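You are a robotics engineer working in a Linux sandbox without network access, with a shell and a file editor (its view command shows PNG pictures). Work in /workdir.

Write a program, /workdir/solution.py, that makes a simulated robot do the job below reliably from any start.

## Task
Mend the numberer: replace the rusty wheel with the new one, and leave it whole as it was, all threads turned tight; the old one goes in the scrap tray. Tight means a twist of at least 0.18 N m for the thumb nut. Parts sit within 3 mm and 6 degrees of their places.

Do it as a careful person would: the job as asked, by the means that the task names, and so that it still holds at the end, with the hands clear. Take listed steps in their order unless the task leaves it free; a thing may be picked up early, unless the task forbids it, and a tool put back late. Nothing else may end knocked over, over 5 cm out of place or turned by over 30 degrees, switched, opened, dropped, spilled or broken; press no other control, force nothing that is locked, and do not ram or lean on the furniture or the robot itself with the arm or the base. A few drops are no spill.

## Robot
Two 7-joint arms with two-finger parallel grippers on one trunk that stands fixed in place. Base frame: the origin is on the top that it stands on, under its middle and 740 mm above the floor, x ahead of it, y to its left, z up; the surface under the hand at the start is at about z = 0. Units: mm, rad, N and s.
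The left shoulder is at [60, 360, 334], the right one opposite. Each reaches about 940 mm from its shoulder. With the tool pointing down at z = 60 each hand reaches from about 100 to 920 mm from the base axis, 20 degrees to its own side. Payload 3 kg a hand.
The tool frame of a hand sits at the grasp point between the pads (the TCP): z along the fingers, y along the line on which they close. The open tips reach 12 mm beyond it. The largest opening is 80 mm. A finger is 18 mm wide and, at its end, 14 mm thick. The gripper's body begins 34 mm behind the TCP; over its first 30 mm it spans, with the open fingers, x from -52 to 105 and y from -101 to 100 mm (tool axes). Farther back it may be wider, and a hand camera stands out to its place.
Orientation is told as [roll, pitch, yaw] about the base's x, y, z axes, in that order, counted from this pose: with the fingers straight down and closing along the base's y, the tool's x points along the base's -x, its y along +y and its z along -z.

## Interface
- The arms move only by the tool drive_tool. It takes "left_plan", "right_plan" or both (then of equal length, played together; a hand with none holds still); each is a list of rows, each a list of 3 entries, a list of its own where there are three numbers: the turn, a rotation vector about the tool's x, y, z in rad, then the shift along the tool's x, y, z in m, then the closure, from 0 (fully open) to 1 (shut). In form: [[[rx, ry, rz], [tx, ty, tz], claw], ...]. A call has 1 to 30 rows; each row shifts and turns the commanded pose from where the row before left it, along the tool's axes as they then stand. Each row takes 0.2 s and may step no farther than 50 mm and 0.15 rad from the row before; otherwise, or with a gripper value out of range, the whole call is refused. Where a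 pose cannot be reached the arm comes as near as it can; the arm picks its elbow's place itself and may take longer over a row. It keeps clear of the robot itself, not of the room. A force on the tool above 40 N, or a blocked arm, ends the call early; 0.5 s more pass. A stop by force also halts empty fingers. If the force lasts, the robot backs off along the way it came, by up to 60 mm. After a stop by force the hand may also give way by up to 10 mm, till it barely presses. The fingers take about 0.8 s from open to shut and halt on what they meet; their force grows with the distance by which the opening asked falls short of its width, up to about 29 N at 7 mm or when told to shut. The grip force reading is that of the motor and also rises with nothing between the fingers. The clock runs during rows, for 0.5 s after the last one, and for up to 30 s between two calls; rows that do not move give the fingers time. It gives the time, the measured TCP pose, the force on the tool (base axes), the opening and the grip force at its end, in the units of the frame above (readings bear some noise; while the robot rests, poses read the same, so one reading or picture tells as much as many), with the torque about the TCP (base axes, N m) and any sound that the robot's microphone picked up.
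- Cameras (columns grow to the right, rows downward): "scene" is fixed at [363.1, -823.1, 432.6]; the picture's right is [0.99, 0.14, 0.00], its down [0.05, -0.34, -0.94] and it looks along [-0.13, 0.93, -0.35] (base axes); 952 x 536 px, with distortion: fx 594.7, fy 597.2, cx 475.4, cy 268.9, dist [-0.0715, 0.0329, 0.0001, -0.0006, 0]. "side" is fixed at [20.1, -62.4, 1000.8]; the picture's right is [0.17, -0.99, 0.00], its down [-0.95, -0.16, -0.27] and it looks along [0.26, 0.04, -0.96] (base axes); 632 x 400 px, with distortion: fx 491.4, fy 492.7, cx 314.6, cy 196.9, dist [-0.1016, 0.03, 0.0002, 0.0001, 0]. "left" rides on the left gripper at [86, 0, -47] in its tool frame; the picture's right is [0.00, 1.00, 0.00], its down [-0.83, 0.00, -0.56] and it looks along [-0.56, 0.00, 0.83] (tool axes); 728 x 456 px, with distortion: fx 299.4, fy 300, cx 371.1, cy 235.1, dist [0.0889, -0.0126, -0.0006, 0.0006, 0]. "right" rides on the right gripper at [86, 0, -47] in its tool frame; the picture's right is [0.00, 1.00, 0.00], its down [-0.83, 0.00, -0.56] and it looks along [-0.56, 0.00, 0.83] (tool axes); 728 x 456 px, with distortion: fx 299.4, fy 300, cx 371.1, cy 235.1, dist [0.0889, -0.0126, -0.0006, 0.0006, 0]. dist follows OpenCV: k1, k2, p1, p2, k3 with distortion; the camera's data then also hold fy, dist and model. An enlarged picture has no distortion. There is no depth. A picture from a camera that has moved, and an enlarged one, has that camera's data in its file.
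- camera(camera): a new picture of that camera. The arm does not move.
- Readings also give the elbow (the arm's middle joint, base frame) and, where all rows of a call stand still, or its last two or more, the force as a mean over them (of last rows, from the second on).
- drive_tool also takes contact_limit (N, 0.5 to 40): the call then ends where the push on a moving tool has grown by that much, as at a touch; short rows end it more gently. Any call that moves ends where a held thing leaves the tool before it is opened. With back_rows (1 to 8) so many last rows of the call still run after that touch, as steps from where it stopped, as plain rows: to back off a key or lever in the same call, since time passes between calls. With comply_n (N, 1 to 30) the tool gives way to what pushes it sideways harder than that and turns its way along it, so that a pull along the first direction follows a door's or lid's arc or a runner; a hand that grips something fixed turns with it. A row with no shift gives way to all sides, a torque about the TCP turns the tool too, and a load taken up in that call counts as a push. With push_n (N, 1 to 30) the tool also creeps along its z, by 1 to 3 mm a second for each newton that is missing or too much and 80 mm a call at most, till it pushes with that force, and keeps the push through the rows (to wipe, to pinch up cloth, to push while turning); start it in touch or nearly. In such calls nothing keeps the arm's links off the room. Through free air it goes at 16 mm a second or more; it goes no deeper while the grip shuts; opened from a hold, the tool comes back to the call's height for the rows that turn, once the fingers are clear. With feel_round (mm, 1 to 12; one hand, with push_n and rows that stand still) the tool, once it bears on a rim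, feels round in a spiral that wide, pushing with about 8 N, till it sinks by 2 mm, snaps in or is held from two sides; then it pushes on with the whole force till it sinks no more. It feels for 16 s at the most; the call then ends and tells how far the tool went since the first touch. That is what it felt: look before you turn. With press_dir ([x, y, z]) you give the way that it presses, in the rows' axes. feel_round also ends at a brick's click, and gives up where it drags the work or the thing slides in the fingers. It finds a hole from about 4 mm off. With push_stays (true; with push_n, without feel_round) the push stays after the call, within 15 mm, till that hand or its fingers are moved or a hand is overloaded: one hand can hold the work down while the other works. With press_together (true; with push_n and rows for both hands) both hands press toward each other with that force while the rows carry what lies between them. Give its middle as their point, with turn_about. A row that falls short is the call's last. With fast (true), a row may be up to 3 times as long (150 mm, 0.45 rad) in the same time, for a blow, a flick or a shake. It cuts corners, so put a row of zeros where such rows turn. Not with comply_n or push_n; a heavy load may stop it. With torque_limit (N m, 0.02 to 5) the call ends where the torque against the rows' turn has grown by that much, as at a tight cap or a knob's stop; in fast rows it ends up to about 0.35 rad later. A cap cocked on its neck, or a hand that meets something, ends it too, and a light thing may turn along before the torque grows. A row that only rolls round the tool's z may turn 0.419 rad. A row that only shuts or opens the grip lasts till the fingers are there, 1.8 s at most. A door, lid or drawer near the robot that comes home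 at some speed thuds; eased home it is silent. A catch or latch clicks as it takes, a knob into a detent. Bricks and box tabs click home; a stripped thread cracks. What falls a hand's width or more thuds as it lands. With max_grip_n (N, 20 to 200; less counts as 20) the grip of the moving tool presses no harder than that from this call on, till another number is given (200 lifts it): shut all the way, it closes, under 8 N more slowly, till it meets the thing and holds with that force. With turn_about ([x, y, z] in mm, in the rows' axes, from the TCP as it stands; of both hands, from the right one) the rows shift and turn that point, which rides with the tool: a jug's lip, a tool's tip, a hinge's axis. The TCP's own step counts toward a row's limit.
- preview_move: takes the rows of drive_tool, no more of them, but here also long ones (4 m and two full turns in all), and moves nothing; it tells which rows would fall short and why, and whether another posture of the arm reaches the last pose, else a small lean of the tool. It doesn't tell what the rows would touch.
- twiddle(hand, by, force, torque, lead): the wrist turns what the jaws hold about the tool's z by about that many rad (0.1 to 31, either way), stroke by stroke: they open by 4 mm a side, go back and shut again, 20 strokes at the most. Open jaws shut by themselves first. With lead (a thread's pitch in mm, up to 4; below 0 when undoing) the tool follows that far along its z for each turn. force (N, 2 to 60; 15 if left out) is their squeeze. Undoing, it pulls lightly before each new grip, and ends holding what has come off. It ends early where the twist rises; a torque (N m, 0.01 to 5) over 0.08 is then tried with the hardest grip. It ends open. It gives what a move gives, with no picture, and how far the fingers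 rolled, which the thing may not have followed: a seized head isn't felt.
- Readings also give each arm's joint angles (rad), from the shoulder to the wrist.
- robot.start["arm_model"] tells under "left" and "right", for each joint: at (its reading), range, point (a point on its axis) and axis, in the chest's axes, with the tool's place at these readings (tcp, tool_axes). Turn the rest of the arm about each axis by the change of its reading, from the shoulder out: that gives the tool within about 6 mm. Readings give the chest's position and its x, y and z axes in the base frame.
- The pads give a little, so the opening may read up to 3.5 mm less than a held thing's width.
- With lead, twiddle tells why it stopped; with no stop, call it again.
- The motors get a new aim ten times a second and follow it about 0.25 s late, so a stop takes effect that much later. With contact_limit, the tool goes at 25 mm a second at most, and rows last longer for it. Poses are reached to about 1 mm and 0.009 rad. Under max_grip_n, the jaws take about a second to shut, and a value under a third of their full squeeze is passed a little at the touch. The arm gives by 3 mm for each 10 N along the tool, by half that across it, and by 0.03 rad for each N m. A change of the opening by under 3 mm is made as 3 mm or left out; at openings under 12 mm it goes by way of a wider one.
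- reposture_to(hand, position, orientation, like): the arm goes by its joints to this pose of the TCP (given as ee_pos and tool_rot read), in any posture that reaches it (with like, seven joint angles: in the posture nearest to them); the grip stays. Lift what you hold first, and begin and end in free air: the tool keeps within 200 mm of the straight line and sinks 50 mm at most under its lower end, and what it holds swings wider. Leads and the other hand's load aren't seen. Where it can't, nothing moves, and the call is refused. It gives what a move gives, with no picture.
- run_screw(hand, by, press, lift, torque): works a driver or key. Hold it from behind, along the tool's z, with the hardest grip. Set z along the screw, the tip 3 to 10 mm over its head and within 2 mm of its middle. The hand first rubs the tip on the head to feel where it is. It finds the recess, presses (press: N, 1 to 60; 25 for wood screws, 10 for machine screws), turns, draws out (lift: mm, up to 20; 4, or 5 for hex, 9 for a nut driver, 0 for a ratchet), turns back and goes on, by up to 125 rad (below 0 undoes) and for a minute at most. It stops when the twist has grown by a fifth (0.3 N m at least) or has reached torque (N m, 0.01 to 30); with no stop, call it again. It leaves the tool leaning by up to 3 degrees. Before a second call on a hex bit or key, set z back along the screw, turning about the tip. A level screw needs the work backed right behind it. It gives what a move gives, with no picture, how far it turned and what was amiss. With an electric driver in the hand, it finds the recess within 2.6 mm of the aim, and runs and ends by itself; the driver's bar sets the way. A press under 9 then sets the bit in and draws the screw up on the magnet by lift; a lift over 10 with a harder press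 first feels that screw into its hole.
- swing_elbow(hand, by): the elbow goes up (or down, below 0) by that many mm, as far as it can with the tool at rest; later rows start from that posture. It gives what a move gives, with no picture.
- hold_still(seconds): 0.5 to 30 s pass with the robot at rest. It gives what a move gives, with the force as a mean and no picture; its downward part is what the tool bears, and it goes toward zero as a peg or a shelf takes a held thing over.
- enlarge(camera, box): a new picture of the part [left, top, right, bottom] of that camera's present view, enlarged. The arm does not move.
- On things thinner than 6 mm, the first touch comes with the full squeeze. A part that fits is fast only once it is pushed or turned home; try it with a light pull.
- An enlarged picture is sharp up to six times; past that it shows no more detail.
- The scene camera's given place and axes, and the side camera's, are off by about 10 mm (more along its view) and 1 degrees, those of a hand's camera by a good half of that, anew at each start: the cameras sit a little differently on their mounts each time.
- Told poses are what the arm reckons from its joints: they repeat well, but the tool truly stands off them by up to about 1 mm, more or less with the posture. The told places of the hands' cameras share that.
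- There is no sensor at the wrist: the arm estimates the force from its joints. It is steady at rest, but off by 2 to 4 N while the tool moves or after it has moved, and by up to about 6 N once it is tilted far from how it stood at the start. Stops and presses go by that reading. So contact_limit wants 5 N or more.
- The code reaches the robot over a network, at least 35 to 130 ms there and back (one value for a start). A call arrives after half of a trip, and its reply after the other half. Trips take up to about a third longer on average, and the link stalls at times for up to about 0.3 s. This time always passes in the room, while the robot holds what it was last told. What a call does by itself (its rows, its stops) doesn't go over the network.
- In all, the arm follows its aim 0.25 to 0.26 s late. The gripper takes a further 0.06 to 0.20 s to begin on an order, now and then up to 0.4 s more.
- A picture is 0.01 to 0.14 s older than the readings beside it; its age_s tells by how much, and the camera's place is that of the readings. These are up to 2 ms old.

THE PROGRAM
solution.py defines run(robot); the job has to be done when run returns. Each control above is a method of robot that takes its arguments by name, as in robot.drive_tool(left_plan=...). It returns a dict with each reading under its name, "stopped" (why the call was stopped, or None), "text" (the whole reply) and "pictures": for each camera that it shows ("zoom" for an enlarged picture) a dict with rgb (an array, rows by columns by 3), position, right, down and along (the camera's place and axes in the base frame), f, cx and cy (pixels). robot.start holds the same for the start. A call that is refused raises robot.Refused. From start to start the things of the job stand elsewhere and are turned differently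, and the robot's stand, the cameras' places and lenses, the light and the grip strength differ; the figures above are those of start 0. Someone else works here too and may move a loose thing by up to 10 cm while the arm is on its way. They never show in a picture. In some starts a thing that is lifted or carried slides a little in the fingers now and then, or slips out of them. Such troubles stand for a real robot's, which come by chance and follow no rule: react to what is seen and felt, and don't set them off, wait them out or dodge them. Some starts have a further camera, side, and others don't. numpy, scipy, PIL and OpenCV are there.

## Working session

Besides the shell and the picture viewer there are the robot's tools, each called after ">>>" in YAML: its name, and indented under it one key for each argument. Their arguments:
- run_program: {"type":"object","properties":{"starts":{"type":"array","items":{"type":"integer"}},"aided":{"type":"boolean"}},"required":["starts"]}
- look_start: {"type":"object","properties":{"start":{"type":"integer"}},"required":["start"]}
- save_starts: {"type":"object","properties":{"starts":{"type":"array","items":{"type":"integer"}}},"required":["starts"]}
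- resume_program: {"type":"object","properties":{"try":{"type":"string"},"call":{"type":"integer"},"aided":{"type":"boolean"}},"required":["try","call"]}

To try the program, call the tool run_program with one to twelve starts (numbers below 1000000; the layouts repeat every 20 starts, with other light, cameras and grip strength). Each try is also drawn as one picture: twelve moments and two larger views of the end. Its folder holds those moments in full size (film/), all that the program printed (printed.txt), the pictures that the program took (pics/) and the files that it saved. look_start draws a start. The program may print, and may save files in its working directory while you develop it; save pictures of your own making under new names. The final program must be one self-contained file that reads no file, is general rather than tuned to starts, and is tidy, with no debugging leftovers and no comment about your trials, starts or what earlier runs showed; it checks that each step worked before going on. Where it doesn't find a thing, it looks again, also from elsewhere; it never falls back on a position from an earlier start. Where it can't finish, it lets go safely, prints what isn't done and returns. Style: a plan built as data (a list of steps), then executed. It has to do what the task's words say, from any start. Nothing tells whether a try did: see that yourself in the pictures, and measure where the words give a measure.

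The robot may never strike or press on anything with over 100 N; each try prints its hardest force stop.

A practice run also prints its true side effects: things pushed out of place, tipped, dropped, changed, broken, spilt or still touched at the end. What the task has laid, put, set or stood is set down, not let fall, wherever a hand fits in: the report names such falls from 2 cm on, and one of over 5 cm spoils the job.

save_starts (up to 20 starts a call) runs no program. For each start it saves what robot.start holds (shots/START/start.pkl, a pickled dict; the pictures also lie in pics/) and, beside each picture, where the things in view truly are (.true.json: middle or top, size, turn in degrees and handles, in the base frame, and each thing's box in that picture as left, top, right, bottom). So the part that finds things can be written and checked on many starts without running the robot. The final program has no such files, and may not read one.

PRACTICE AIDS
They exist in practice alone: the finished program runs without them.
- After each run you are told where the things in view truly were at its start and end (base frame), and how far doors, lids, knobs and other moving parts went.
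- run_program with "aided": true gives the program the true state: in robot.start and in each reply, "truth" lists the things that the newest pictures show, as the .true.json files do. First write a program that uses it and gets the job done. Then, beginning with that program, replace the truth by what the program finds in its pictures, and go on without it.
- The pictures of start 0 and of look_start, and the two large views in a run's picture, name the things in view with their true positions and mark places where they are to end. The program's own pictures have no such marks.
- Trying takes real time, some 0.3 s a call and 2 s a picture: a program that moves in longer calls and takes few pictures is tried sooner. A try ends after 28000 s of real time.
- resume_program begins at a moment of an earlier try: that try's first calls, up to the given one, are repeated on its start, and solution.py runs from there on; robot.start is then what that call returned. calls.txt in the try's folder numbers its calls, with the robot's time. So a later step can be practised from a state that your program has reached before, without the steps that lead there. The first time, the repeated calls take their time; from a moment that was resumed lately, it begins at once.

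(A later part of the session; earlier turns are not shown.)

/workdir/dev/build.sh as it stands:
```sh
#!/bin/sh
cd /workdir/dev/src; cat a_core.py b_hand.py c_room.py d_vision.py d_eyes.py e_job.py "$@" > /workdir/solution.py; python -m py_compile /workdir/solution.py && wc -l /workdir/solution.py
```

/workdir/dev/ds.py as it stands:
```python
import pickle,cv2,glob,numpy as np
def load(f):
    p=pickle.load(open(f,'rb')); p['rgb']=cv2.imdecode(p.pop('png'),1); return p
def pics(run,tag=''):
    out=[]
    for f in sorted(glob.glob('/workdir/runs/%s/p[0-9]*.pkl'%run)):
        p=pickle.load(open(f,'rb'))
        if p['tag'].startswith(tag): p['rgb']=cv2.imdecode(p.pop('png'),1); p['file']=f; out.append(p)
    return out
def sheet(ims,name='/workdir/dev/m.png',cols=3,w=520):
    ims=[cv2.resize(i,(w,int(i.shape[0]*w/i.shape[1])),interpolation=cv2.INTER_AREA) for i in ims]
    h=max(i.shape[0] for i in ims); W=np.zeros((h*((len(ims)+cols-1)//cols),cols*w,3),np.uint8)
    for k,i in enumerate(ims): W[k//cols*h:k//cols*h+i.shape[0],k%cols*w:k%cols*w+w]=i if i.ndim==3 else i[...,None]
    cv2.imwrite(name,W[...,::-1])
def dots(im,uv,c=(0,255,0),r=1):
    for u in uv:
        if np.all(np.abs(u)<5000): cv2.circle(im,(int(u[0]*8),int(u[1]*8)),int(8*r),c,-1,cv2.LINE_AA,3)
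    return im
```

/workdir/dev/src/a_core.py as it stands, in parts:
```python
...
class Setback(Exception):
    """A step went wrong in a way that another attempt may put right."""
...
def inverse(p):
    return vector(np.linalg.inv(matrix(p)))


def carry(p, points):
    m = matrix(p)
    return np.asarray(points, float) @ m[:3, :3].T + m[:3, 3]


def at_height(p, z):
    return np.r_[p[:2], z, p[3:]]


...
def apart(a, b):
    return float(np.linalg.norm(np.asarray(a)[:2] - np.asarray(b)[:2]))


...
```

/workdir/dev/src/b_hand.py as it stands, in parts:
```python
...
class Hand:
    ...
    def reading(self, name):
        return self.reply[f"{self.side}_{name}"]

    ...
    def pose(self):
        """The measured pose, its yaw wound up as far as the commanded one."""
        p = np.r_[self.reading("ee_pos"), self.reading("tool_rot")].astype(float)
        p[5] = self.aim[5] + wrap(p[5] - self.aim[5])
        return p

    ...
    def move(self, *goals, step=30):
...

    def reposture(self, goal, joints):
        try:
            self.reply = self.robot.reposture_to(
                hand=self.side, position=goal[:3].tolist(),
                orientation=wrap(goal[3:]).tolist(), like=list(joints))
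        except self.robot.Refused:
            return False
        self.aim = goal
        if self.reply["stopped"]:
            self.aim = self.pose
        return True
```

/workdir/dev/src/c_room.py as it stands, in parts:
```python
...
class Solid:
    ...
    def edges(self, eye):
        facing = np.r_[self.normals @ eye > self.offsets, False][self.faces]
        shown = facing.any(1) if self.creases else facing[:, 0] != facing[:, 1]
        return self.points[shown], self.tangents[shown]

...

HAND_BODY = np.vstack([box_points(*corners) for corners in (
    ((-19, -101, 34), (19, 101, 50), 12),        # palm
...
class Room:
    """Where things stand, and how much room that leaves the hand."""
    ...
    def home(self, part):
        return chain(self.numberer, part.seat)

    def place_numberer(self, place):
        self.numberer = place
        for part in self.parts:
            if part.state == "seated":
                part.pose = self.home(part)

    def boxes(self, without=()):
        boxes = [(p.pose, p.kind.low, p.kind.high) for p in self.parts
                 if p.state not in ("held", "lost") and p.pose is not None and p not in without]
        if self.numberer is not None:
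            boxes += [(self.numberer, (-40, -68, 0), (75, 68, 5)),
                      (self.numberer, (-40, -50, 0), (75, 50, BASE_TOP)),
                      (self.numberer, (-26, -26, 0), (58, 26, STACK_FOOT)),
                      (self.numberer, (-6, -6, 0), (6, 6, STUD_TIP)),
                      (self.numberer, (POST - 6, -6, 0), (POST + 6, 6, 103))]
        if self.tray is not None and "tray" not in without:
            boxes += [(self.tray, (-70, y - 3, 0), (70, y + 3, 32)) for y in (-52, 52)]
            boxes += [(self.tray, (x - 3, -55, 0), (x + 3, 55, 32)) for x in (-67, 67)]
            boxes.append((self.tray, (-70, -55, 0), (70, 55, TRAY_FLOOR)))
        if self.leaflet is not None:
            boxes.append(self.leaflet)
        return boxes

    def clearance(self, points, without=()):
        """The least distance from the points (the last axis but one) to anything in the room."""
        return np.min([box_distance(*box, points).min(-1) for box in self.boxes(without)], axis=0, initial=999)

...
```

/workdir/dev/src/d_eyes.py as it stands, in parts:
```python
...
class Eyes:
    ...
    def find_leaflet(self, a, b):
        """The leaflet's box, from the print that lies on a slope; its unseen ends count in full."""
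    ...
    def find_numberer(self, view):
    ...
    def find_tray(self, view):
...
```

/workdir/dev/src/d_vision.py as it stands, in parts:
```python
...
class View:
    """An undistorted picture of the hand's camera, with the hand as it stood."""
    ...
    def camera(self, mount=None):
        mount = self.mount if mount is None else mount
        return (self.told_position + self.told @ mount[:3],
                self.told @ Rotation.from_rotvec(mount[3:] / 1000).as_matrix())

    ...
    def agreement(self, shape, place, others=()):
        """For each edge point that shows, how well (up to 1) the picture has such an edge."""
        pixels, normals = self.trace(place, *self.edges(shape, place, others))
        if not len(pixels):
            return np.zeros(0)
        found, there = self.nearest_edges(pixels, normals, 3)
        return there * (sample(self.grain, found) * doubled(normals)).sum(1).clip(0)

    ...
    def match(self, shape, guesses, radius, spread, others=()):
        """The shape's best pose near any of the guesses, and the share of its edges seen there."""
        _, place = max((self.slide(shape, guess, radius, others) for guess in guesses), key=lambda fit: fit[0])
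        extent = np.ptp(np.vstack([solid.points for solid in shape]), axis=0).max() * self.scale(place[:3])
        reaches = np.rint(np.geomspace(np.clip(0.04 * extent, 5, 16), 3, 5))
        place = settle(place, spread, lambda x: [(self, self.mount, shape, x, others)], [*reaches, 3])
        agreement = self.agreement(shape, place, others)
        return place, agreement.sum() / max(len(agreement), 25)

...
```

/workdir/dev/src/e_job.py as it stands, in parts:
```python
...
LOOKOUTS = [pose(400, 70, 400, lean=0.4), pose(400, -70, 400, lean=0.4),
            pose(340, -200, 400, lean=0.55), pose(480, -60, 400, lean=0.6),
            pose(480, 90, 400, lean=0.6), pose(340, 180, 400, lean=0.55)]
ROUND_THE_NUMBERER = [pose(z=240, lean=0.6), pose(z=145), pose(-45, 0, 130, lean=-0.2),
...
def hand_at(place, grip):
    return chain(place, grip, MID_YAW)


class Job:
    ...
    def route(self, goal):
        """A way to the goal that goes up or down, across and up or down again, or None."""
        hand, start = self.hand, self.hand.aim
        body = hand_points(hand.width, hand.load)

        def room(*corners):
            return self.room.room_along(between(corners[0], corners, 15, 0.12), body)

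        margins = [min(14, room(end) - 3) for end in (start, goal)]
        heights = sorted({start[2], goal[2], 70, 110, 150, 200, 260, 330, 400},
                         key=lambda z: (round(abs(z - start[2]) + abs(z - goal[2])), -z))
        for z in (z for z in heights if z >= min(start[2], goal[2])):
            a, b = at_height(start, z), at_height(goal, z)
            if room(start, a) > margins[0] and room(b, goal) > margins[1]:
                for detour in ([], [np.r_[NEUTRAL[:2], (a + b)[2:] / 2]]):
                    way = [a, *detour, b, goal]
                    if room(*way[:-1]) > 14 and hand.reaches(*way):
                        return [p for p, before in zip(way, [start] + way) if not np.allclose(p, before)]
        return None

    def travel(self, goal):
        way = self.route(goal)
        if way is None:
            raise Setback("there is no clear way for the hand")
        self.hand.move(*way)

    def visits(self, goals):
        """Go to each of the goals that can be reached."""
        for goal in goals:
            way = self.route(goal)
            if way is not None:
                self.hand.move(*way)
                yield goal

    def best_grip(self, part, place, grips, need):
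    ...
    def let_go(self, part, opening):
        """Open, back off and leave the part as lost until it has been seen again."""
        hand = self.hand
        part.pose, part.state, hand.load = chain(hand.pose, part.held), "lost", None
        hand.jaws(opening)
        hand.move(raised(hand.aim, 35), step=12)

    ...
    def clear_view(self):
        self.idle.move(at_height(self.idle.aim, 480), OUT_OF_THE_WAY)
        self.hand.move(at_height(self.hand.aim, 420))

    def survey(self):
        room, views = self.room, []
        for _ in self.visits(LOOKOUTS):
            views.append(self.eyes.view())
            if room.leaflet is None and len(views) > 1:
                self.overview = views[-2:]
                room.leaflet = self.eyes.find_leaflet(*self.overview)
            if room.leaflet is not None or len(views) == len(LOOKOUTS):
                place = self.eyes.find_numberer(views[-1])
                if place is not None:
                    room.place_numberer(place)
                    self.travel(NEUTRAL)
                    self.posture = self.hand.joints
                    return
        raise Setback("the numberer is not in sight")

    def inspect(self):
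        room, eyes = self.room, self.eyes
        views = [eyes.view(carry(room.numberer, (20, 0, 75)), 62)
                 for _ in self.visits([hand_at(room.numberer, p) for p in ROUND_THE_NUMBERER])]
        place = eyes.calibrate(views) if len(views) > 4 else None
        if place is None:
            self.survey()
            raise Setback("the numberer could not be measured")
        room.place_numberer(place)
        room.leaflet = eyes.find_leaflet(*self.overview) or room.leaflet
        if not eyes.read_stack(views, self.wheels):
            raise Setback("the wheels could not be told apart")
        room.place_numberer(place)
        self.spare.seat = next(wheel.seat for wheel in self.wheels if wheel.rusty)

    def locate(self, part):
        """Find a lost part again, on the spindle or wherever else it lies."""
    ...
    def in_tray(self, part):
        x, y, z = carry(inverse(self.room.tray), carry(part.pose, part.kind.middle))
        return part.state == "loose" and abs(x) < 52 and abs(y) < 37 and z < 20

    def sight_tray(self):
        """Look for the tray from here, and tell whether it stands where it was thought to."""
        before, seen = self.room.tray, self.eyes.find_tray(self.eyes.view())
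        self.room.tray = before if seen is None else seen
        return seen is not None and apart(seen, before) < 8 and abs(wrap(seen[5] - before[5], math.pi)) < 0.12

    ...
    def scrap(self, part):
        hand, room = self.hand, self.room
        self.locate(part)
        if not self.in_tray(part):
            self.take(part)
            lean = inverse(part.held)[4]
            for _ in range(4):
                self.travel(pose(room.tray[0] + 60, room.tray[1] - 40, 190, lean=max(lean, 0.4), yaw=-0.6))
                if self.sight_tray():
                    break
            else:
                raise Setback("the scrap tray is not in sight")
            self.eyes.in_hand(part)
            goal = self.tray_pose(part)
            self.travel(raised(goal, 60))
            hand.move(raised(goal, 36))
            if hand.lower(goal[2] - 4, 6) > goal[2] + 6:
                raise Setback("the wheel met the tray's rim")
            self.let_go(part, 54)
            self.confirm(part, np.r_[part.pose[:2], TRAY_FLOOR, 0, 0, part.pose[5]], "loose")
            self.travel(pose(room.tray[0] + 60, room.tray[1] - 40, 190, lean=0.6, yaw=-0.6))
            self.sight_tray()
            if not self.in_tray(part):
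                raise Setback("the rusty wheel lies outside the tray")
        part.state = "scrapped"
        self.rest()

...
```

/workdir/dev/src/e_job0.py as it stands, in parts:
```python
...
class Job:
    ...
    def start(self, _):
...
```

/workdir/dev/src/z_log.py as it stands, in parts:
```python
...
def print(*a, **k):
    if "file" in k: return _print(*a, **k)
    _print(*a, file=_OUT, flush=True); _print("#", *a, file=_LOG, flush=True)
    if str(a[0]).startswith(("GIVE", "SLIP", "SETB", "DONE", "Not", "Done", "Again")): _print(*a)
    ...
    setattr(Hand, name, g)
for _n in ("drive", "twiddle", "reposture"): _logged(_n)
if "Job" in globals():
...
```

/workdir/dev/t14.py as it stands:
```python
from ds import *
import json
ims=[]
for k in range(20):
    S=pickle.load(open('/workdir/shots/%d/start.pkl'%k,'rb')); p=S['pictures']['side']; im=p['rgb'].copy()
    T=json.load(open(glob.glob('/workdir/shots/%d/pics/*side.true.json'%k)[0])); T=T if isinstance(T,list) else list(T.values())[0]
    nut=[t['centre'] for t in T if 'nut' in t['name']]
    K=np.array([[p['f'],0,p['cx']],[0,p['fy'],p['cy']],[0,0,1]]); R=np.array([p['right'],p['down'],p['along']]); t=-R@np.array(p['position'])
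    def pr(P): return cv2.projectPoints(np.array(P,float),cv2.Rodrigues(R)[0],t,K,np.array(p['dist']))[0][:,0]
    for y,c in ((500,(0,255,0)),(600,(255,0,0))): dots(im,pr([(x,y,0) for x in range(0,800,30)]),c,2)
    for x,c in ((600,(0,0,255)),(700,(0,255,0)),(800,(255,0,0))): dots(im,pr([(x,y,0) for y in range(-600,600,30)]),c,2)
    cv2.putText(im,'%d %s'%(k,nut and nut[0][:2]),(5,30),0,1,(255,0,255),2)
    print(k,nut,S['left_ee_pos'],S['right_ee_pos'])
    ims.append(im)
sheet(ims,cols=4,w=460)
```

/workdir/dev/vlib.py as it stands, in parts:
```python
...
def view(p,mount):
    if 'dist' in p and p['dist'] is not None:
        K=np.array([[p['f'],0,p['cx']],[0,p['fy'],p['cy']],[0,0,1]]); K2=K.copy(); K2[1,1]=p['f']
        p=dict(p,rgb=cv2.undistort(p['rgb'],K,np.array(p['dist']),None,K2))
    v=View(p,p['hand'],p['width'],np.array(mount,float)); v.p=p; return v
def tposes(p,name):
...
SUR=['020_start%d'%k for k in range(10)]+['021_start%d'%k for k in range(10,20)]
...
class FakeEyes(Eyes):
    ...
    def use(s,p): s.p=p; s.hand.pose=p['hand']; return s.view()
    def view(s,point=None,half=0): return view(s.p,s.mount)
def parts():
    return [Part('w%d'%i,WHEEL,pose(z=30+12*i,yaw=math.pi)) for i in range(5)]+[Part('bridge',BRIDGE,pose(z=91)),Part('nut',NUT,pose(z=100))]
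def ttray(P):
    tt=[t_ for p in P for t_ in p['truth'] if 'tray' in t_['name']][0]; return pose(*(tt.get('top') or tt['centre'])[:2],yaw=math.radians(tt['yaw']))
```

View /workdir/dev/m.png

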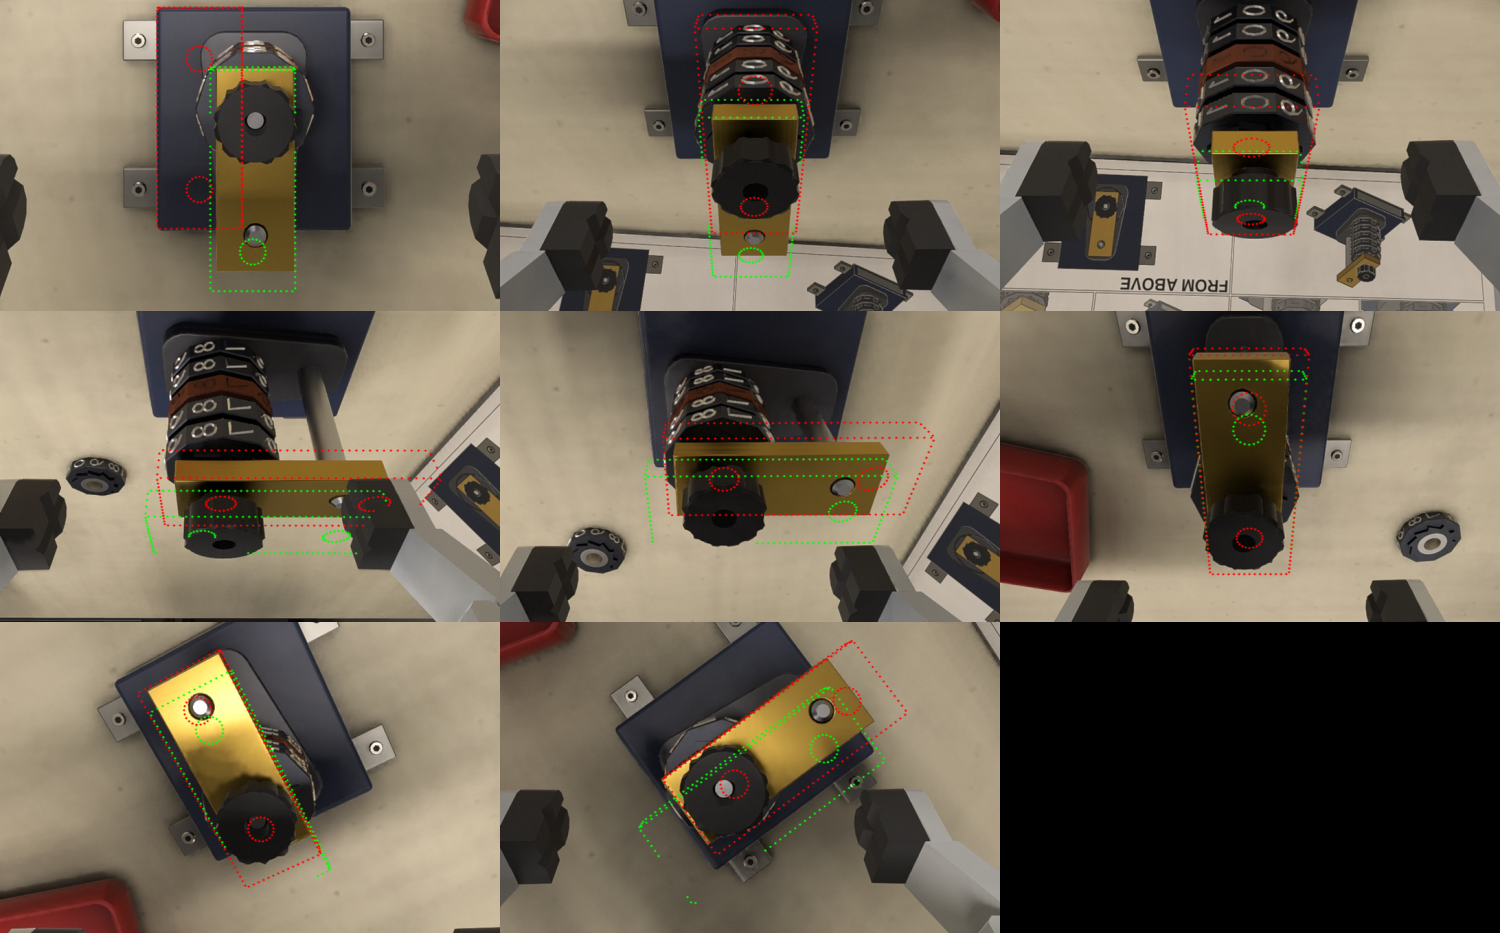

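```bash
cd /workdir/dev; python - <<'E'
s=open('t14.py').read()
s=s.replace("T=T if isinstance(T,list) else list(T.values())[0]","T=[v for v in T.values() if isinstance(v,list) and v and isinstance(v[0],dict)][0]")
open('t14.py','w').write(s)
E
python t14.py
```

```text
0 [[285.0, -75.0, 108.0]] [519.1, 243.9, 377.6] [478.1, -197.3, 304.6]
1 [[335.0, -75.0, 108.0]] [521.7, 231.1, 392.0] [583.2, -300.4, 325.5]
2 [[335.0, -75.0, 108.0]] [588.8, 196.9, 330.2] [473.3, -299.2, 298.3]
3 [[385.0, -75.0, 108.0]] [547.5, 145.0, 364.2] [559.4, -216.5, 302.7]
4 [[335.0, -75.0, 108.0]] [631.7, 251.8, 372.1] [602.5, -312.7, 307.3]
5 [[385.0, -75.0, 108.0]] [562.3, 158.4, 355.1] [573.1, -234.7, 292.5]
6 [[335.0, -75.0, 108.0]] [594.0, 196.5, 397.6] [456.4, -358.4, 335.1]
7 [[335.0, -75.0, 108.0]] [527.2, 85.8, 361.2] [588.3, -328.8, 356.4]
8 [[285.0, -75.0, 108.0]] [570.1, 186.8, 364.8] [490.1, -273.6, 304.9]
9 [[385.0, -75.0, 108.0]] [530.6, 125.6, 362.9] [535.0, -305.9, 362.6]
10 [[335.0, -75.0, 108.0]] [571.5, 197.1, 326.9] [553.9, -244.3, 317.8]
11 [[385.0, -25.0, 108.0]] [639.9, 235.0, 384.6] [479.3, -210.0, 356.0]
12 [[285.0, -25.0, 108.0]] [624.7, 251.8, 308.3] [544.5, -194.5, 373.9]
13 [[385.0, -75.0, 108.0]] [525.5, 200.0, 302.0] [532.7, -255.1, 350.2]
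14 [[385.0, -25.0, 108.0]] [641.8, 225.9, 366.2] [538.9, -301.9, 336.6]
15 [[385.0, -25.0, 108.0]] [653.6, 187.6, 362.2] [527.4, -298.2, 379.1]
16 [[385.0, -25.0, 108.0]] [485.9, 229.2, 360.4] [568.9, -334.6, 375.4]
17 [[385.0, -25.0, 108.0]] [529.3, 246.0, 399.4] [524.0, -203.8, 300.6]
18 [[385.0, -75.0, 108.0]] [528.8, 159.3, 364.5] [616.9, -291.3, 326.3]
19 [[235.0, 25.0, 108.0]] [447.9, 330.1, 307.6] [547.4, -116.2, 331.2]
```

View /workdir/dev/m.png

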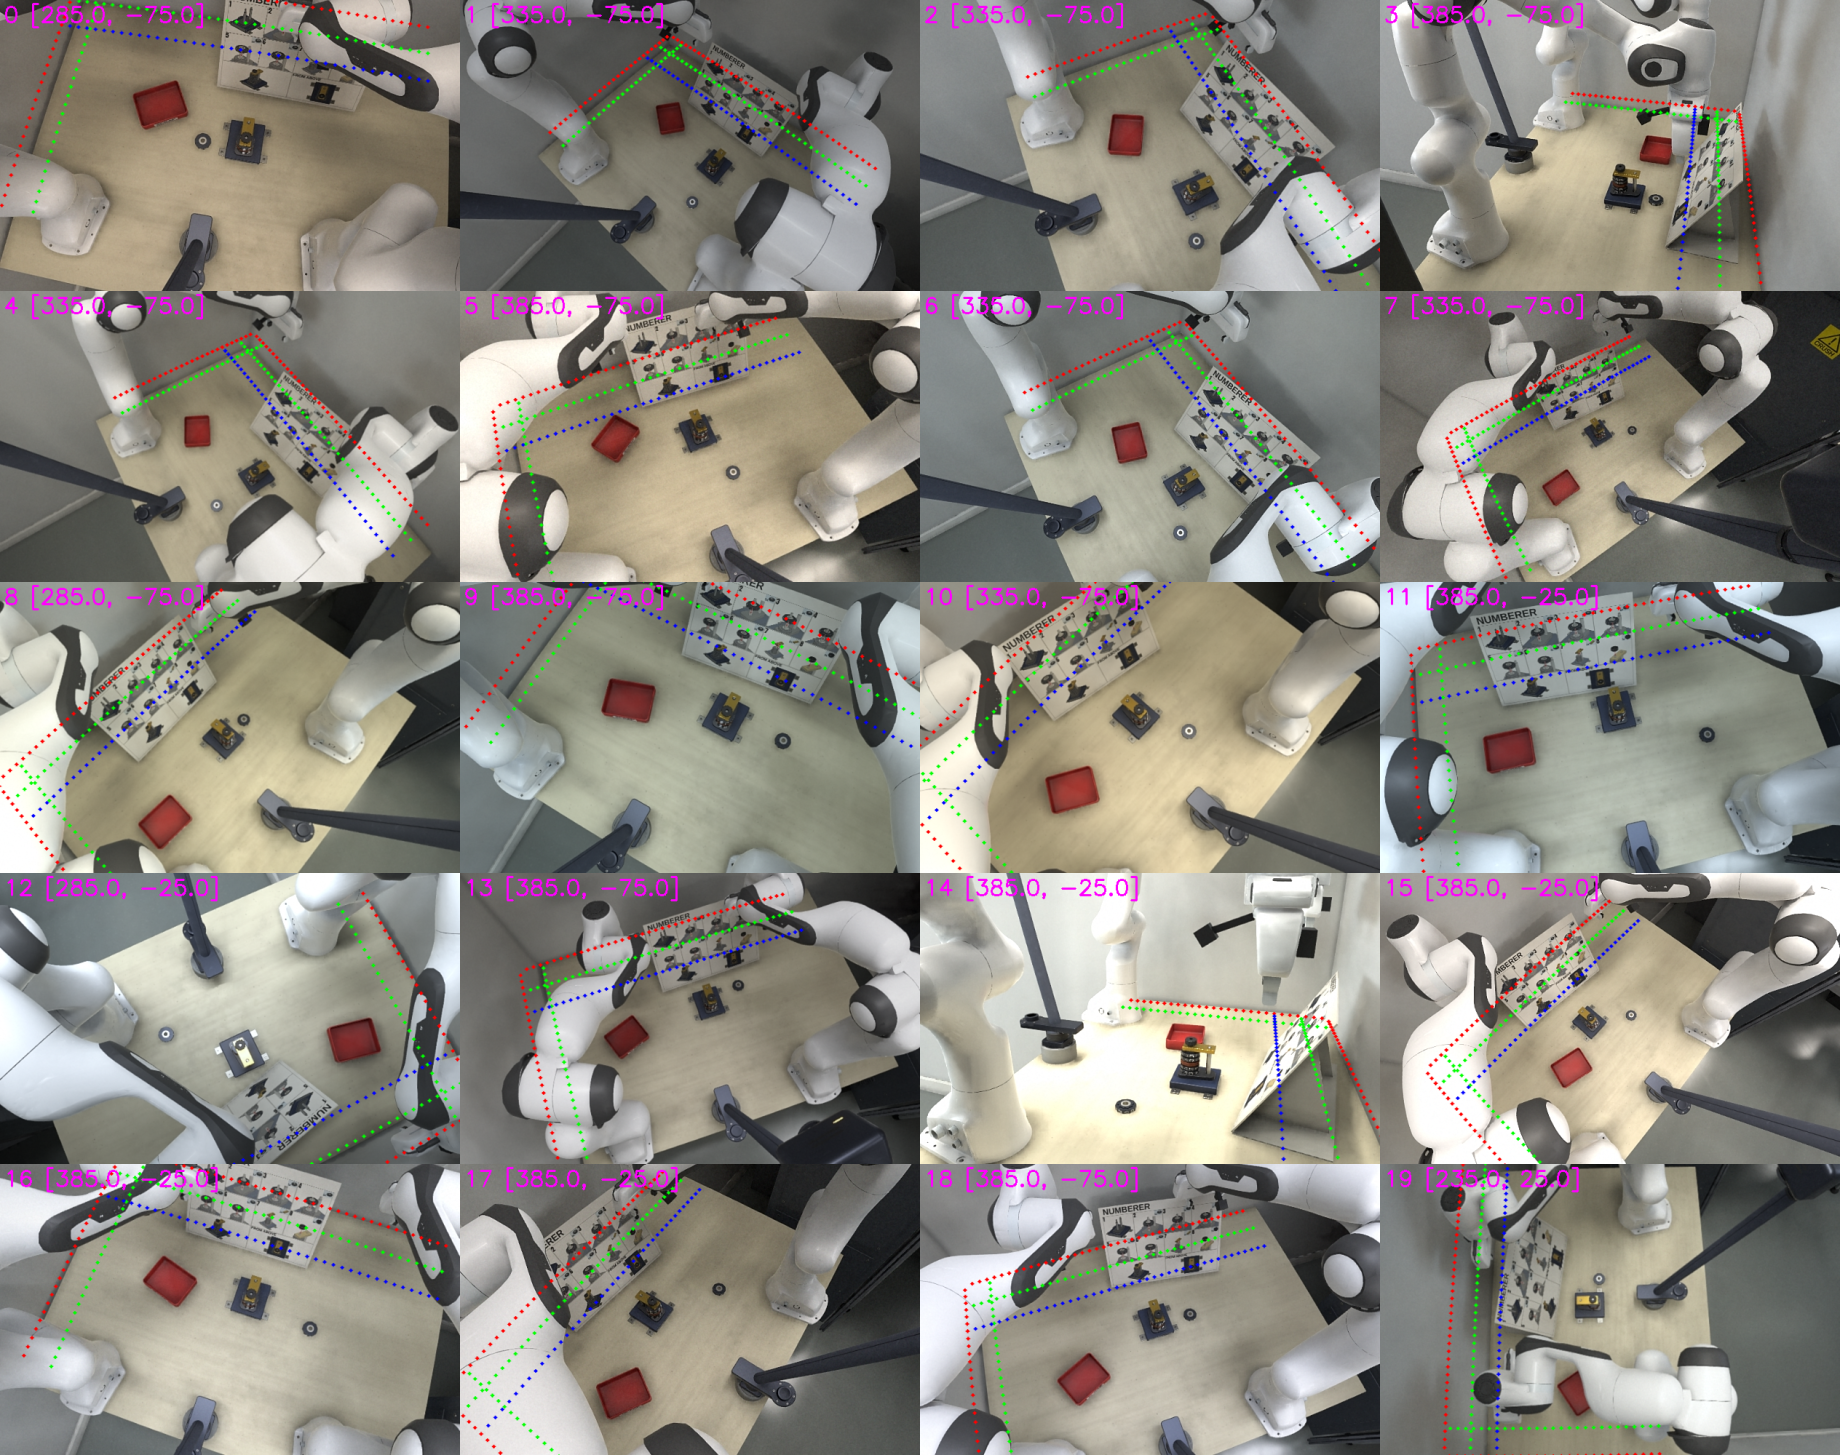

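```bash
cd /workdir/dev; python - <<'E'
def sub(f,*pairs):
    s=open('src/'+f).read()
    for a,b in pairs:
        assert s.count(a)==1,(f,a,s.count(a)); s=s.replace(a,b)
    open('src/'+f,'w').write(s)
sub('b_hand.py',('''    def reposture(self, goal, joints):''','''    def raise_elbow(self):
        """Bring the elbow back to the top if it has wandered sideways, where the wall is."""
        shoulder = np.array(self.robot.start["arm_model"][self.side]["point"][0][:2])
        (x, y), (ex, ey) = carry(self.aim, (0, 0, 200))[:2] - shoulder, self.reading("elbow")[:2] - shoulder
        if abs(x * ey - y * ex) > 70 * math.hypot(x, y):
            with contextlib.suppress(self.robot.Refused):
                self.reply = self.robot.swing_elbow(hand=self.side, by=300)

    def reposture(self, goal, joints):'''))
sub('c_room.py',('''HAND_BODY = np''','''FIXTURES = [((-90, -60, 0), (90, 60, 110)),      # the trunk's foot
            ((-100, 280, 0), (130, 440, 400)),   # the arms' feet
            ((-100, -440, 0), (130, -280, 400)),
            ((-100, 510, 0), (900, 700, 900))]   # the wall on the left
HAND_BODY = np'''),
('''            boxes.append(self.leaflet)
        return boxes''','''            boxes.append(self.leaflet)
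        wall = 630 if self.leaflet is None else max(630, self.leaflet[0][0] + 200)      # behind the leaflet
        return boxes + [(pose(), *corners) for corners in (*FIXTURES, ((wall, -700, 0), (990, 700, 900)))]'''),
('''    def place_numberer(self, place):
        self.numberer = place
        for part in self.parts:
            if part.state == "seated":
                part.pose = self.home(part)
''','''    def place_numberer(self, place):
        self.numberer = place
        for part in self.parts:
            if part.state == "seated":
                part.pose = None if place is None else self.home(part)
'''),
("for box in self.boxes(without)], axis=0, initial=999)","for box in self.boxes(without)], axis=0)"))
sub('d_vision.py',('''        return place, agreement.sum() / max(len(agreement), 25)''',
'''        unhidden = sum(len(solid.edges(carry(inverse(place), self.eye))[0]) for solid in shape)
        return place, agreement.sum() / max(len(agreement), 0.45 * unhidden)'''))
sub('e_job.py',('''            pose(480, 90, 400, lean=0.6), pose(340, 180, 400, lean=0.55)]''','''            pose(480, 90, 400, lean=0.6), pose(340, 180, 400, lean=0.55), pose(250, 0, 400, lean=0.5)]'''),
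('''        hand, start = self.hand, self.hand.aim
        body = hand_points''','''        hand, start = self.hand, self.hand.aim
        body = hand_points'''),
('''        way = self.route(goal)
        if way is None:
            raise Setback("there is no clear way for the hand")
        self.hand.move(*way)

    def visits(self, goals):
        """Go to each of the goals that can be reached."""
        for goal in goals:
            way = self.route(goal)
            if way is not None:
                self.hand.move(*way)
                yield goal
''','''        """Go to the first of the goals that can be reached."""
        if next(self.visits(goals), None) is None:
            raise Setback("there is no clear way for the hand")

    def visits(self, goals):
        """Go to each of the goals that can be reached."""
        for goal in goals:
            self.hand.raise_elbow()
            way = self.route(goal)
            if way is not None:
                self.hand.move(*way)
                yield goal
'''),("    def travel(self, goal):","    def travel(self, *goals):"),
("        self.hand.move(at_height(self.hand.aim, 420))","        self.hand.move(at_height(self.hand.aim, 420), LOOKOUTS[0])"),
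('''        room, views = self.room, []
        for _ in self.visits(LOOKOUTS):
            views.append(self.eyes.view())
''','''        room, views = self.room, []
        for _ in self.visits(LOOKOUTS):
            room.place_numberer(None)
            views.append(self.eyes.view())
'''),
("len(views) == len(LOOKOUTS):","len(views) > 3:"),
('''    def sight_tray(self):
        """Look for the tray from here, and tell whether it stands where it was thought to."""
        before, seen = self.room.tray, self.eyes.find_tray(self.eyes.view())
''','''    def sight_tray(self, lean):
        """Look at the tray from above, and tell whether it stands where it was thought to."""
        before = self.room.tray
        self.travel(*(hand_at(pose(*before[:2], yaw=yaw), pose(72, 0, 190, lean=lean))
                      for yaw in (-0.6, -1.2, -1.8, -2.4, -3.0, 0.0)))
        seen = self.eyes.find_tray(self.eyes.view())
'''),
('''            lean = inverse(part.held)[4]
            for _ in range(4):
                self.travel(pose(room.tray[0] + 60, room.tray[1] - 40, 190, lean=max(lean, 0.4), yaw=-0.6))
                if self.sight_tray():
                    break
            else:
                raise Setback("the scrap tray is not in sight")
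''','''            if not any(self.sight_tray(max(inverse(part.held)[4], 0.4)) for _ in range(4)):
                raise Setback("the scrap tray is not in sight")
'''),
('''            self.travel(pose(room.tray[0] + 60, room.tray[1] - 40, 190, lean=0.6, yaw=-0.6))
            self.sight_tray()
''','''            self.sight_tray(0.6)
'''),
('''        hand, room = self.hand, self.room
        self.locate(part)
        if not self.in_tray(part):''','''        hand = self.hand
        self.locate(part)
        if not self.in_tray(part):'''),
('''        room, eyes = self.room, self.eyes
        views = [eyes.view(carry(room.numberer, (20, 0, 75)), 62)''','''        room, eyes = self.room, self.eyes
        if room.numberer is None:
            self.survey()
        views = [eyes.view(carry(room.numberer, (20, 0, 75)), 66)'''))
sub('z_log.py',('("drive", "twiddle", "reposture")','("drive", "twiddle", "reposture", "raise_elbow")'))
E
cat > t15.py <<'E'
from vlib import *
rng=np.random.default_rng(int(sys.argv[1]))
def perturbed(p,want):
    v=view(p,np.zeros(6)); eye,ax=v.camera(); told=ax@Rotation.from_rotvec(-want[3:]/1000).as_matrix()
    return dict(p,position=eye-told@want[:3],right=told[:,0],down=told[:,1],along=told[:,2])
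_m=View.match
def match(s,shape,*a):
    r=_m(s,shape,*a); L.append(round(float(r[1]),2)); return r
View.match=match
for run in SUR[int(sys.argv[1])%2::2]:
    want=rng.normal(size=6)*[5,5,10,9,9,9]
    P=[perturbed(p,want) for p in pics(run,'survey')]; room=Room(parts()); E=FakeEyes(room); t=time.time(); V=[E.use(p) for p in P]
    room.leaflet=E.find_leaflet(*V); N0=pose(*tposes(P[0],'thumb nut')[0][:2]); T0=ttray(P); out=[want.round(),round(room.leaflet[0][0]+200-N0[0]-400)]
    for p in P:
        L=[]; v=E.use(p); N=E.find_numberer(v); out+=['N',None if N is None else (N-N0)[[0,1,5]].round(1),L[-1]]; tr=E.find_tray(v); out+=['T',None if tr is None else round(apart(tr,T0)),L[-1]]
    print(run[-7:],*out)
E
(python t15.py 0 > o1.txt & python t15.py 1 > o2.txt; wait); cat o1.txt o2.txt
```

```text
_start0 [ 1. -1.  6.  1. -5.  3.] -28 N [ 3.8 -0.  -0. ] 0.81 T 4 0.9 N [ 2.8 -0.2  0. ] 0.87 T 5 0.91
_start2 [  7.   5.  -7. -11.  -6.   0.] -79 N [-12.5   2.9  -0. ] 0.77 T 9 0.9 N [-11.6   0.9  -0. ] 0.87 T 9 0.91
_start4 [-12.  -1. -12.  -7.  -5.  -3.] -58 N [ 5.5 13.5 -0. ] 0.86 T 8 0.63 N [ 3.2 11.8  0. ] 0.84 T None 0.48
_start6 [ 2.  5. -1. 12. -6.  3.] -88 N [ 5.2 -0.7  0. ] 0.76 T 6 0.88 N [ 4.9 -2.   0. ] 0.87 T 5 0.9
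_start8 [ 5.  0. -7. -8. -4.  2.] -9 N [  9.3 -10.9   0. ] 0.86 T 16 0.88 N [  9.9 -11.7   0. ] 0.86 T 17 0.84
start10 [-5. -1. -2.  5.  2.  3.] -39 N [ 6.4 -1.   0. ] 0.88 T 5 0.9 N [ 5.3 -0.4  0. ] 0.88 T 3 0.91
start12 [ -3.  -1.   8.  13. -11.  14.] -127 N [7.4 7.7 0. ] 0.86 T 21 0.8 N [ 5.4 10.3  0. ] 0.88 T 25 0.71
start14 [ 7.  4.  3. -3. 13. 18.] -58 N [  1.9 -17.4   0. ] 0.86 T 18 0.91 N [  0.6 -17.2   0. ] 0.83 T 19 0.69
start16 [  9.   7.   4. -11.  -0.   6.] -43 N [-11.6 -18.4   0. ] 0.84 T 24 0.9 N [-14.1 -17.4   0. ] 0.82 T 25 0.77
start18 [ -6.   2.   4.   6. -11.  -6.] -28 N [-3.1  6.1 -0. ] 0.87 T 18 0.94 N [-0.1  9.1 -0. ] 0.83 T 23 0.94
_start1 [  2.   4.   3. -12.   8.   4.] -36 N [-15.6  -8.    0. ] 0.86 T 16 0.87 N [-15.2  -5.6  -0. ] 0.86 T 15 0.91
_start3 [-3.  3.  4.  3.  0.  5.] -30 N [-11.1   8.5   0. ] 0.85 T 16 0.89 N [-12.8   7.6   0. ] 0.8 T 18 0.89
_start5 [-4. -1. -5.  5.  0. -3.] -23 N [ 2.5 -1.3 -0. ] 0.89 T 8 0.92 N [ 3.6  1.2 -0. ] 0.85 T 9 0.8
_start7 [-4. -1.  0. -2. 12.  9.] -53 N [ 7.4 -7.6  0. ] 0.86 T 10 0.86 N [ 5.7 -6.2  0. ] 0.86 T 8 0.7
_start9 [-14.  -9.  -2.  -4.   2.   2.] -55 N [ 8.8  8.8 -0. ] 0.82 T 10 0.84 N [8.7 7.4 0. ] 0.8 T 10 0.71
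start11 [11. -6. -4. 18.  6.  6.] -90 N [ 15.4 -20.4  -0. ] 0.84 T 27 0.71 N [ 16.  -21.9  -0. ] 0.8 T 29 0.69
start13 [ -3.  -8.   2.   1. -11.  -6.] -78 N [ 8.4 13.8  0. ] 0.77 T 19 0.93 N [ 8.1 12.6  0. ] 0.81 T 25 0.94
start15 [-0. -5. -1.  1.  0. -5.] -14 N [2.1 1.9 0. ] 0.68 T 7 0.63 N [ 3.1 -2.2 -0. ] 0.65 T None 0.44
start17 [ 3.  4.  3. -7.  7. -5.] -67 N [-9.4 -7.4 -0. ] 0.86 T 10 0.93 N [-8.3 -4.3 -0. ] 0.83 T 9 0.93
start19 [  4.  -5.   9.  -0. -11.  -3.] -70 N [ 2.4 -4.   0. ] 0.81 T 15 0.94 N [0.7 2.4 0. ] 0.83 T 22 0.86
```

```bash
cd /workdir/dev; ./build.sh z_log.py
```

```text
1417 /workdir/solution.py
```

>>> run_program:
  starts: [2,3,8,12,19,11]
  aided: true

```text
start 2: the program ran to its end; ended at 699 s after 373 calls; force stops 0; side effects: none; picture: runs/025_start2/film.png
truly, at the start (base frame, mm): wheel middle [335.0, -75.0, 36.0], turned -90.0 degrees; wheel middle [335.0, -75.0, 48.0], turned -90.0 degrees; wheel middle [289.0, -205.0, 6.0], turned -162.0 degrees; wheel middle [335.0, -75.0, 72.0], turned -90.0 degrees; wheel middle [335.0, -75.0, 84.0], turned -90.0 degrees; brass bridge middle [356.0, -75.0, 96.0], turned -90.0 degrees; thumb nut middle [335.0, -75.0, 108.0], turned -90.0 degrees; rusty wheel middle [335.0, -75.0, 60.0], turned -90.0 degrees; scrap tray top [234.0, 200.0, 4.0], turned -118.0 degrees; numberer leaflet middle [577.0, 29.0, 133.0], turned -80.0 degrees
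truly, at the end (base frame, mm): wheel middle [335.0, -75.0, 36.0], turned -90.0 degrees; wheel middle [335.0, -75.0, 48.0], turned -90.0 degrees; wheel middle [335.0, -75.0, 60.0], turned -90.0 degrees; wheel middle [335.0, -75.0, 72.0], turned -90.0 degrees; wheel middle [335.0, -76.0, 84.0], turned -90.0 degrees; brass bridge middle [356.0, -76.0, 96.0], turned -90.0 degrees; thumb nut middle [335.0, -75.0, 108.0], turned -114.0 degrees; rusty wheel middle [231.0, 202.0, 10.0], turned 35.0 degrees; scrap tray top [234.0, 200.0, 4.0], turned -118.0 degrees; numberer leaflet middle [577.0, 29.0, 133.0], turned -80.0 degrees; scrap tray middle [234.0, 200.0, 16.0], turned -118.0 degrees
Done: the numberer is mended and the rusty wheel lies in the scrap tray.

start 3: the program ran to its end; ended at 742 s after 317 calls; force stops 0; side effects: none; picture: runs/025_start3/film.png
truly, at the start (base frame, mm): wheel middle [385.0, -75.0, 36.0], turned -90.0 degrees; wheel middle [385.0, -75.0, 48.0], turned -90.0 degrees; wheel middle [500.0, -72.0, 6.0], turned 62.0 degrees; wheel middle [385.0, -75.0, 72.0], turned -90.0 degrees; wheel middle [385.0, -75.0, 84.0], turned -90.0 degrees; brass bridge middle [406.0, -75.0, 96.0], turned -90.0 degrees; thumb nut middle [385.0, -75.0, 108.0], turned -90.0 degrees; rusty wheel middle [385.0, -75.0, 60.0], turned -90.0 degrees; scrap tray top [469.0, 200.0, 4.0], turned -92.0 degrees; numberer leaflet middle [659.0, -55.0, 133.0], turned -94.0 degrees; scrap tray middle [469.0, 200.0, 16.0], turned -92.0 degrees
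truly, at the end (base frame, mm): wheel middle [385.0, -75.0, 36.0], turned -90.0 degrees; wheel middle [385.0, -75.0, 48.0], turned -90.0 degrees; wheel middle [385.0, -75.0, 60.0], turned -90.0 degrees; wheel middle [385.0, -75.0, 72.0], turned -90.0 degrees; wheel middle [385.0, -75.0, 84.0], turned -90.0 degrees; brass bridge middle [406.0, -75.0, 96.0], turned 90.0 degrees; thumb nut middle [385.0, -75.0, 108.0], turned -83.0 degrees; rusty wheel middle [465.0, 201.0, 10.0], turned 59.0 degrees; scrap tray top [469.0, 200.0, 4.0], turned -92.0 degrees; numberer leaflet middle [659.0, -55.0, 133.0], turned -94.0 degrees; scrap tray middle [469.0, 200.0, 16.0], turned -92.0 degrees
Again, as a move was stopped: stopped in row 11 (left hand): the arm was blocked (forearm on something outside); the commanded pose is now the measured one.
Again, as the bridge has left the fingers.
Again, as the thumb nut is not tight yet.
Done: the numberer is mended and the rusty wheel lies in the scrap tray.

start 8: the program ran to its end; ended at 412 s after 491 calls; force stops 0; side effects: head wheel is still touched; picture: runs/025_start8/film.png
truly, at the start (base frame, mm): wheel middle [285.0, -75.0, 36.0], turned -90.0 degrees; wheel middle [285.0, -75.0, 48.0], turned -90.0 degrees; wheel middle [298.0, -181.0, 6.0], turned 133.0 degrees; wheel middle [285.0, -75.0, 72.0], turned -90.0 degrees; wheel middle [285.0, -75.0, 84.0], turned -90.0 degrees; brass bridge middle [306.0, -75.0, 96.0], turned -90.0 degrees; thumb nut middle [285.0, -75.0, 108.0], turned -90.0 degrees; rusty wheel middle [285.0, -75.0, 60.0], turned -90.0 degrees; scrap tray top [247.0, 258.0, 4.0], turned -93.0 degrees; numberer leaflet middle [569.0, -19.0, 133.0], turned -88.0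 degrees
truly, at the end (base frame, mm): wheel middle [285.0, -75.0, 36.0], turned -90.0 degrees; wheel middle [285.0, -75.0, 48.0], turned -90.0 degrees; wheel middle [297.0, -181.0, 170.0], turned 133.0 degrees; wheel middle [381.0, 81.0, 6.0], turned -126.0 degrees; wheel middle [400.0, -200.0, 6.0], turned -90.0 degrees; brass bridge middle [220.0, 61.0, 5.0], turned -90.0 degrees; thumb nut middle [181.0, -99.0, 9.0], turned -92.0 degrees; rusty wheel middle [246.0, 258.0, 10.0], turned 36.0 degrees; scrap tray top [247.0, 258.0, 4.0], turned -93.0 degrees; numberer leaflet middle [569.0, -19.0, 133.0], turned -88.0 degrees
Not done, as there is no free place on the table: put on the new wheel; put on the wheel 4; put on the wheel 5; put on the bridge; put on the thumb nut; tighten the thumb nut

start 12: the program ran to its end; ended at 721 s after 317 calls; force stops 0; side effects: none; picture: runs/025_start12/film.png
truly, at the start (base frame, mm): wheel middle [285.0, -25.0, 36.0], turned -90.0 degrees; wheel middle [285.0, -25.0, 48.0], turned -90.0 degrees; wheel middle [150.0, -210.0, 6.0], turned 15.0 degrees; wheel middle [285.0, -25.0, 72.0], turned -90.0 degrees; wheel middle [285.0, -25.0, 84.0], turned -90.0 degrees; brass bridge middle [306.0, -25.0, 96.0], turned -90.0 degrees; thumb nut middle [285.0, -25.0, 108.0], turned -90.0 degrees; rusty wheel middle [285.0, -25.0, 60.0], turned -90.0 degrees; scrap tray top [413.0, 299.0, 4.0], turned -102.0 degrees; numberer leaflet middle [511.0, -110.0, 133.0], turned -77.0 degrees; scrap tray middle [413.0, 299.0, 16.0], turned -102.0 degrees
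truly, at the end (base frame, mm): wheel middle [285.0, -25.0, 36.0], turned -90.0 degrees; wheel middle [285.0, -25.0, 48.0], turned -90.0 degrees; wheel middle [285.0, -25.0, 60.0], turned -90.0 degrees; wheel middle [285.0, -25.0, 72.0], turned -90.0 degrees; wheel middle [285.0, -25.0, 84.0], turned -90.0 degrees; brass bridge middle [306.0, -25.0, 96.0], turned -90.0 degrees; thumb nut middle [285.0, -25.0, 108.0], turned -28.0 degrees; scrap tray top [413.0, 299.0, 4.0], turned -102.0 degrees; numberer leaflet middle [511.0, -110.0, 133.0], turned -77.0 degrees; scrap tray middle [413.0, 299.0, 16.0], turned -102.0 degrees
Again, as there is no clear way for the hand.
Again, as there is no clear way for the hand.
Done: the numberer is mended and the rusty wheel lies in the scrap tray.

start 19: the program ran to its end; ended at 442 s after 224 calls; force stops 0; side effects: head wheel is still touched; picture: runs/025_start19/film.png
truly, at the start (base frame, mm): wheel middle [235.0, 25.0, 36.0], turned -90.0 degrees; wheel middle [235.0, 25.0, 48.0], turned -90.0 degrees; wheel middle [214.0, -82.0, 6.0], turned -38.0 degrees; wheel middle [235.0, 25.0, 72.0], turned -90.0 degrees; wheel middle [235.0, 25.0, 84.0], turned -90.0 degrees; brass bridge middle [256.0, 25.0, 96.0], turned -90.0 degrees; thumb nut middle [235.0, 25.0, 108.0], turned -90.0 degrees; rusty wheel middle [235.0, 25.0, 60.0], turned -90.0 degrees; scrap tray top [295.0, 358.0, 4.0], turned -56.0 degrees; numberer leaflet middle [462.0, -71.0, 133.0], turned -97.0 degrees; scrap tray middle [295.0, 358.0, 16.0], turned -56.0 degrees
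truly, at the end (base frame, mm): wheel middle [235.0, 25.0, 36.0], turned -90.0 degrees; wheel middle [235.0, 25.0, 48.0], turned -90.0 degrees; wheel middle [310.0, -97.0, 170.0], turned -43.0 degrees; wheel middle [460.0, 301.0, 6.0], turned -126.0 degrees; wheel middle [200.0, 181.0, 6.0], turned 54.0 degrees; brass bridge middle [278.0, -161.0, 5.0], turned -90.0 degrees; thumb nut middle [299.0, 160.0, 9.0], turned -101.0 degrees; rusty wheel middle [295.0, 359.0, 10.0], turned 48.0 degrees; scrap tray top [295.0, 358.0, 4.0], turned -56.0 degrees; numberer leaflet middle [462.0, -71.0, 133.0], turned -97.0 degrees
Again, as the new wheel has left the fingers.
Again, as the new wheel is not where it was.
Again, as there is no clear way for the hand.
Not done, as there is no free place on the table: put on the new wheel; put on the wheel 4; put on the wheel 5; put on the bridge; put on the thumb nut; tighten the thumb nut

start 11: the program ran to its end; ended at 737 s after 298 calls; force stops 0; side effects: none; picture: runs/025_start11/film.png
truly, at the start (base frame, mm): wheel middle [385.0, -25.0, 36.0], turned -90.0 degrees; wheel middle [385.0, -25.0, 48.0], turned -90.0 degrees; wheel middle [274.0, -277.0, 6.0], turned 91.0 degrees; wheel middle [385.0, -25.0, 72.0], turned -90.0 degrees; wheel middle [385.0, -25.0, 84.0], turned -90.0 degrees; brass bridge middle [406.0, -25.0, 96.0], turned -90.0 degrees; thumb nut middle [385.0, -25.0, 108.0], turned -90.0 degrees; rusty wheel middle [385.0, -25.0, 60.0], turned -90.0 degrees; scrap tray top [351.0, 306.0, 4.0], turned -90.0 degrees; numberer leaflet middle [582.0, 97.0, 133.0], turned -93.0 degrees
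truly, at the end (base frame, mm): wheel middle [385.0, -25.0, 36.0], turned -90.0 degrees; wheel middle [385.0, -25.0, 48.0], turned -90.0 degrees; wheel middle [385.0, -25.0, 60.0], turned -90.0 degrees; wheel middle [385.0, -25.0, 72.0], turned -90.0 degrees; wheel middle [385.0, -25.0, 84.0], turned -90.0 degrees; brass bridge middle [407.0, -26.0, 96.0], turned -90.0 degrees; thumb nut middle [385.0, -25.0, 108.0], turned -83.0 degrees; rusty wheel middle [350.0, 306.0, 10.0], turned 59.0 degrees; scrap tray top [351.0, 306.0, 4.0], turned -90.0 degrees; numberer leaflet middle [582.0, 97.0, 133.0], turned -93.0 degrees; scrap tray middle [351.0, 306.0, 16.0], turned -90.0 degrees
Again, as the new wheel is not where it was.
Done: the numberer is mended and the rusty wheel lies in the scrap tray.
```

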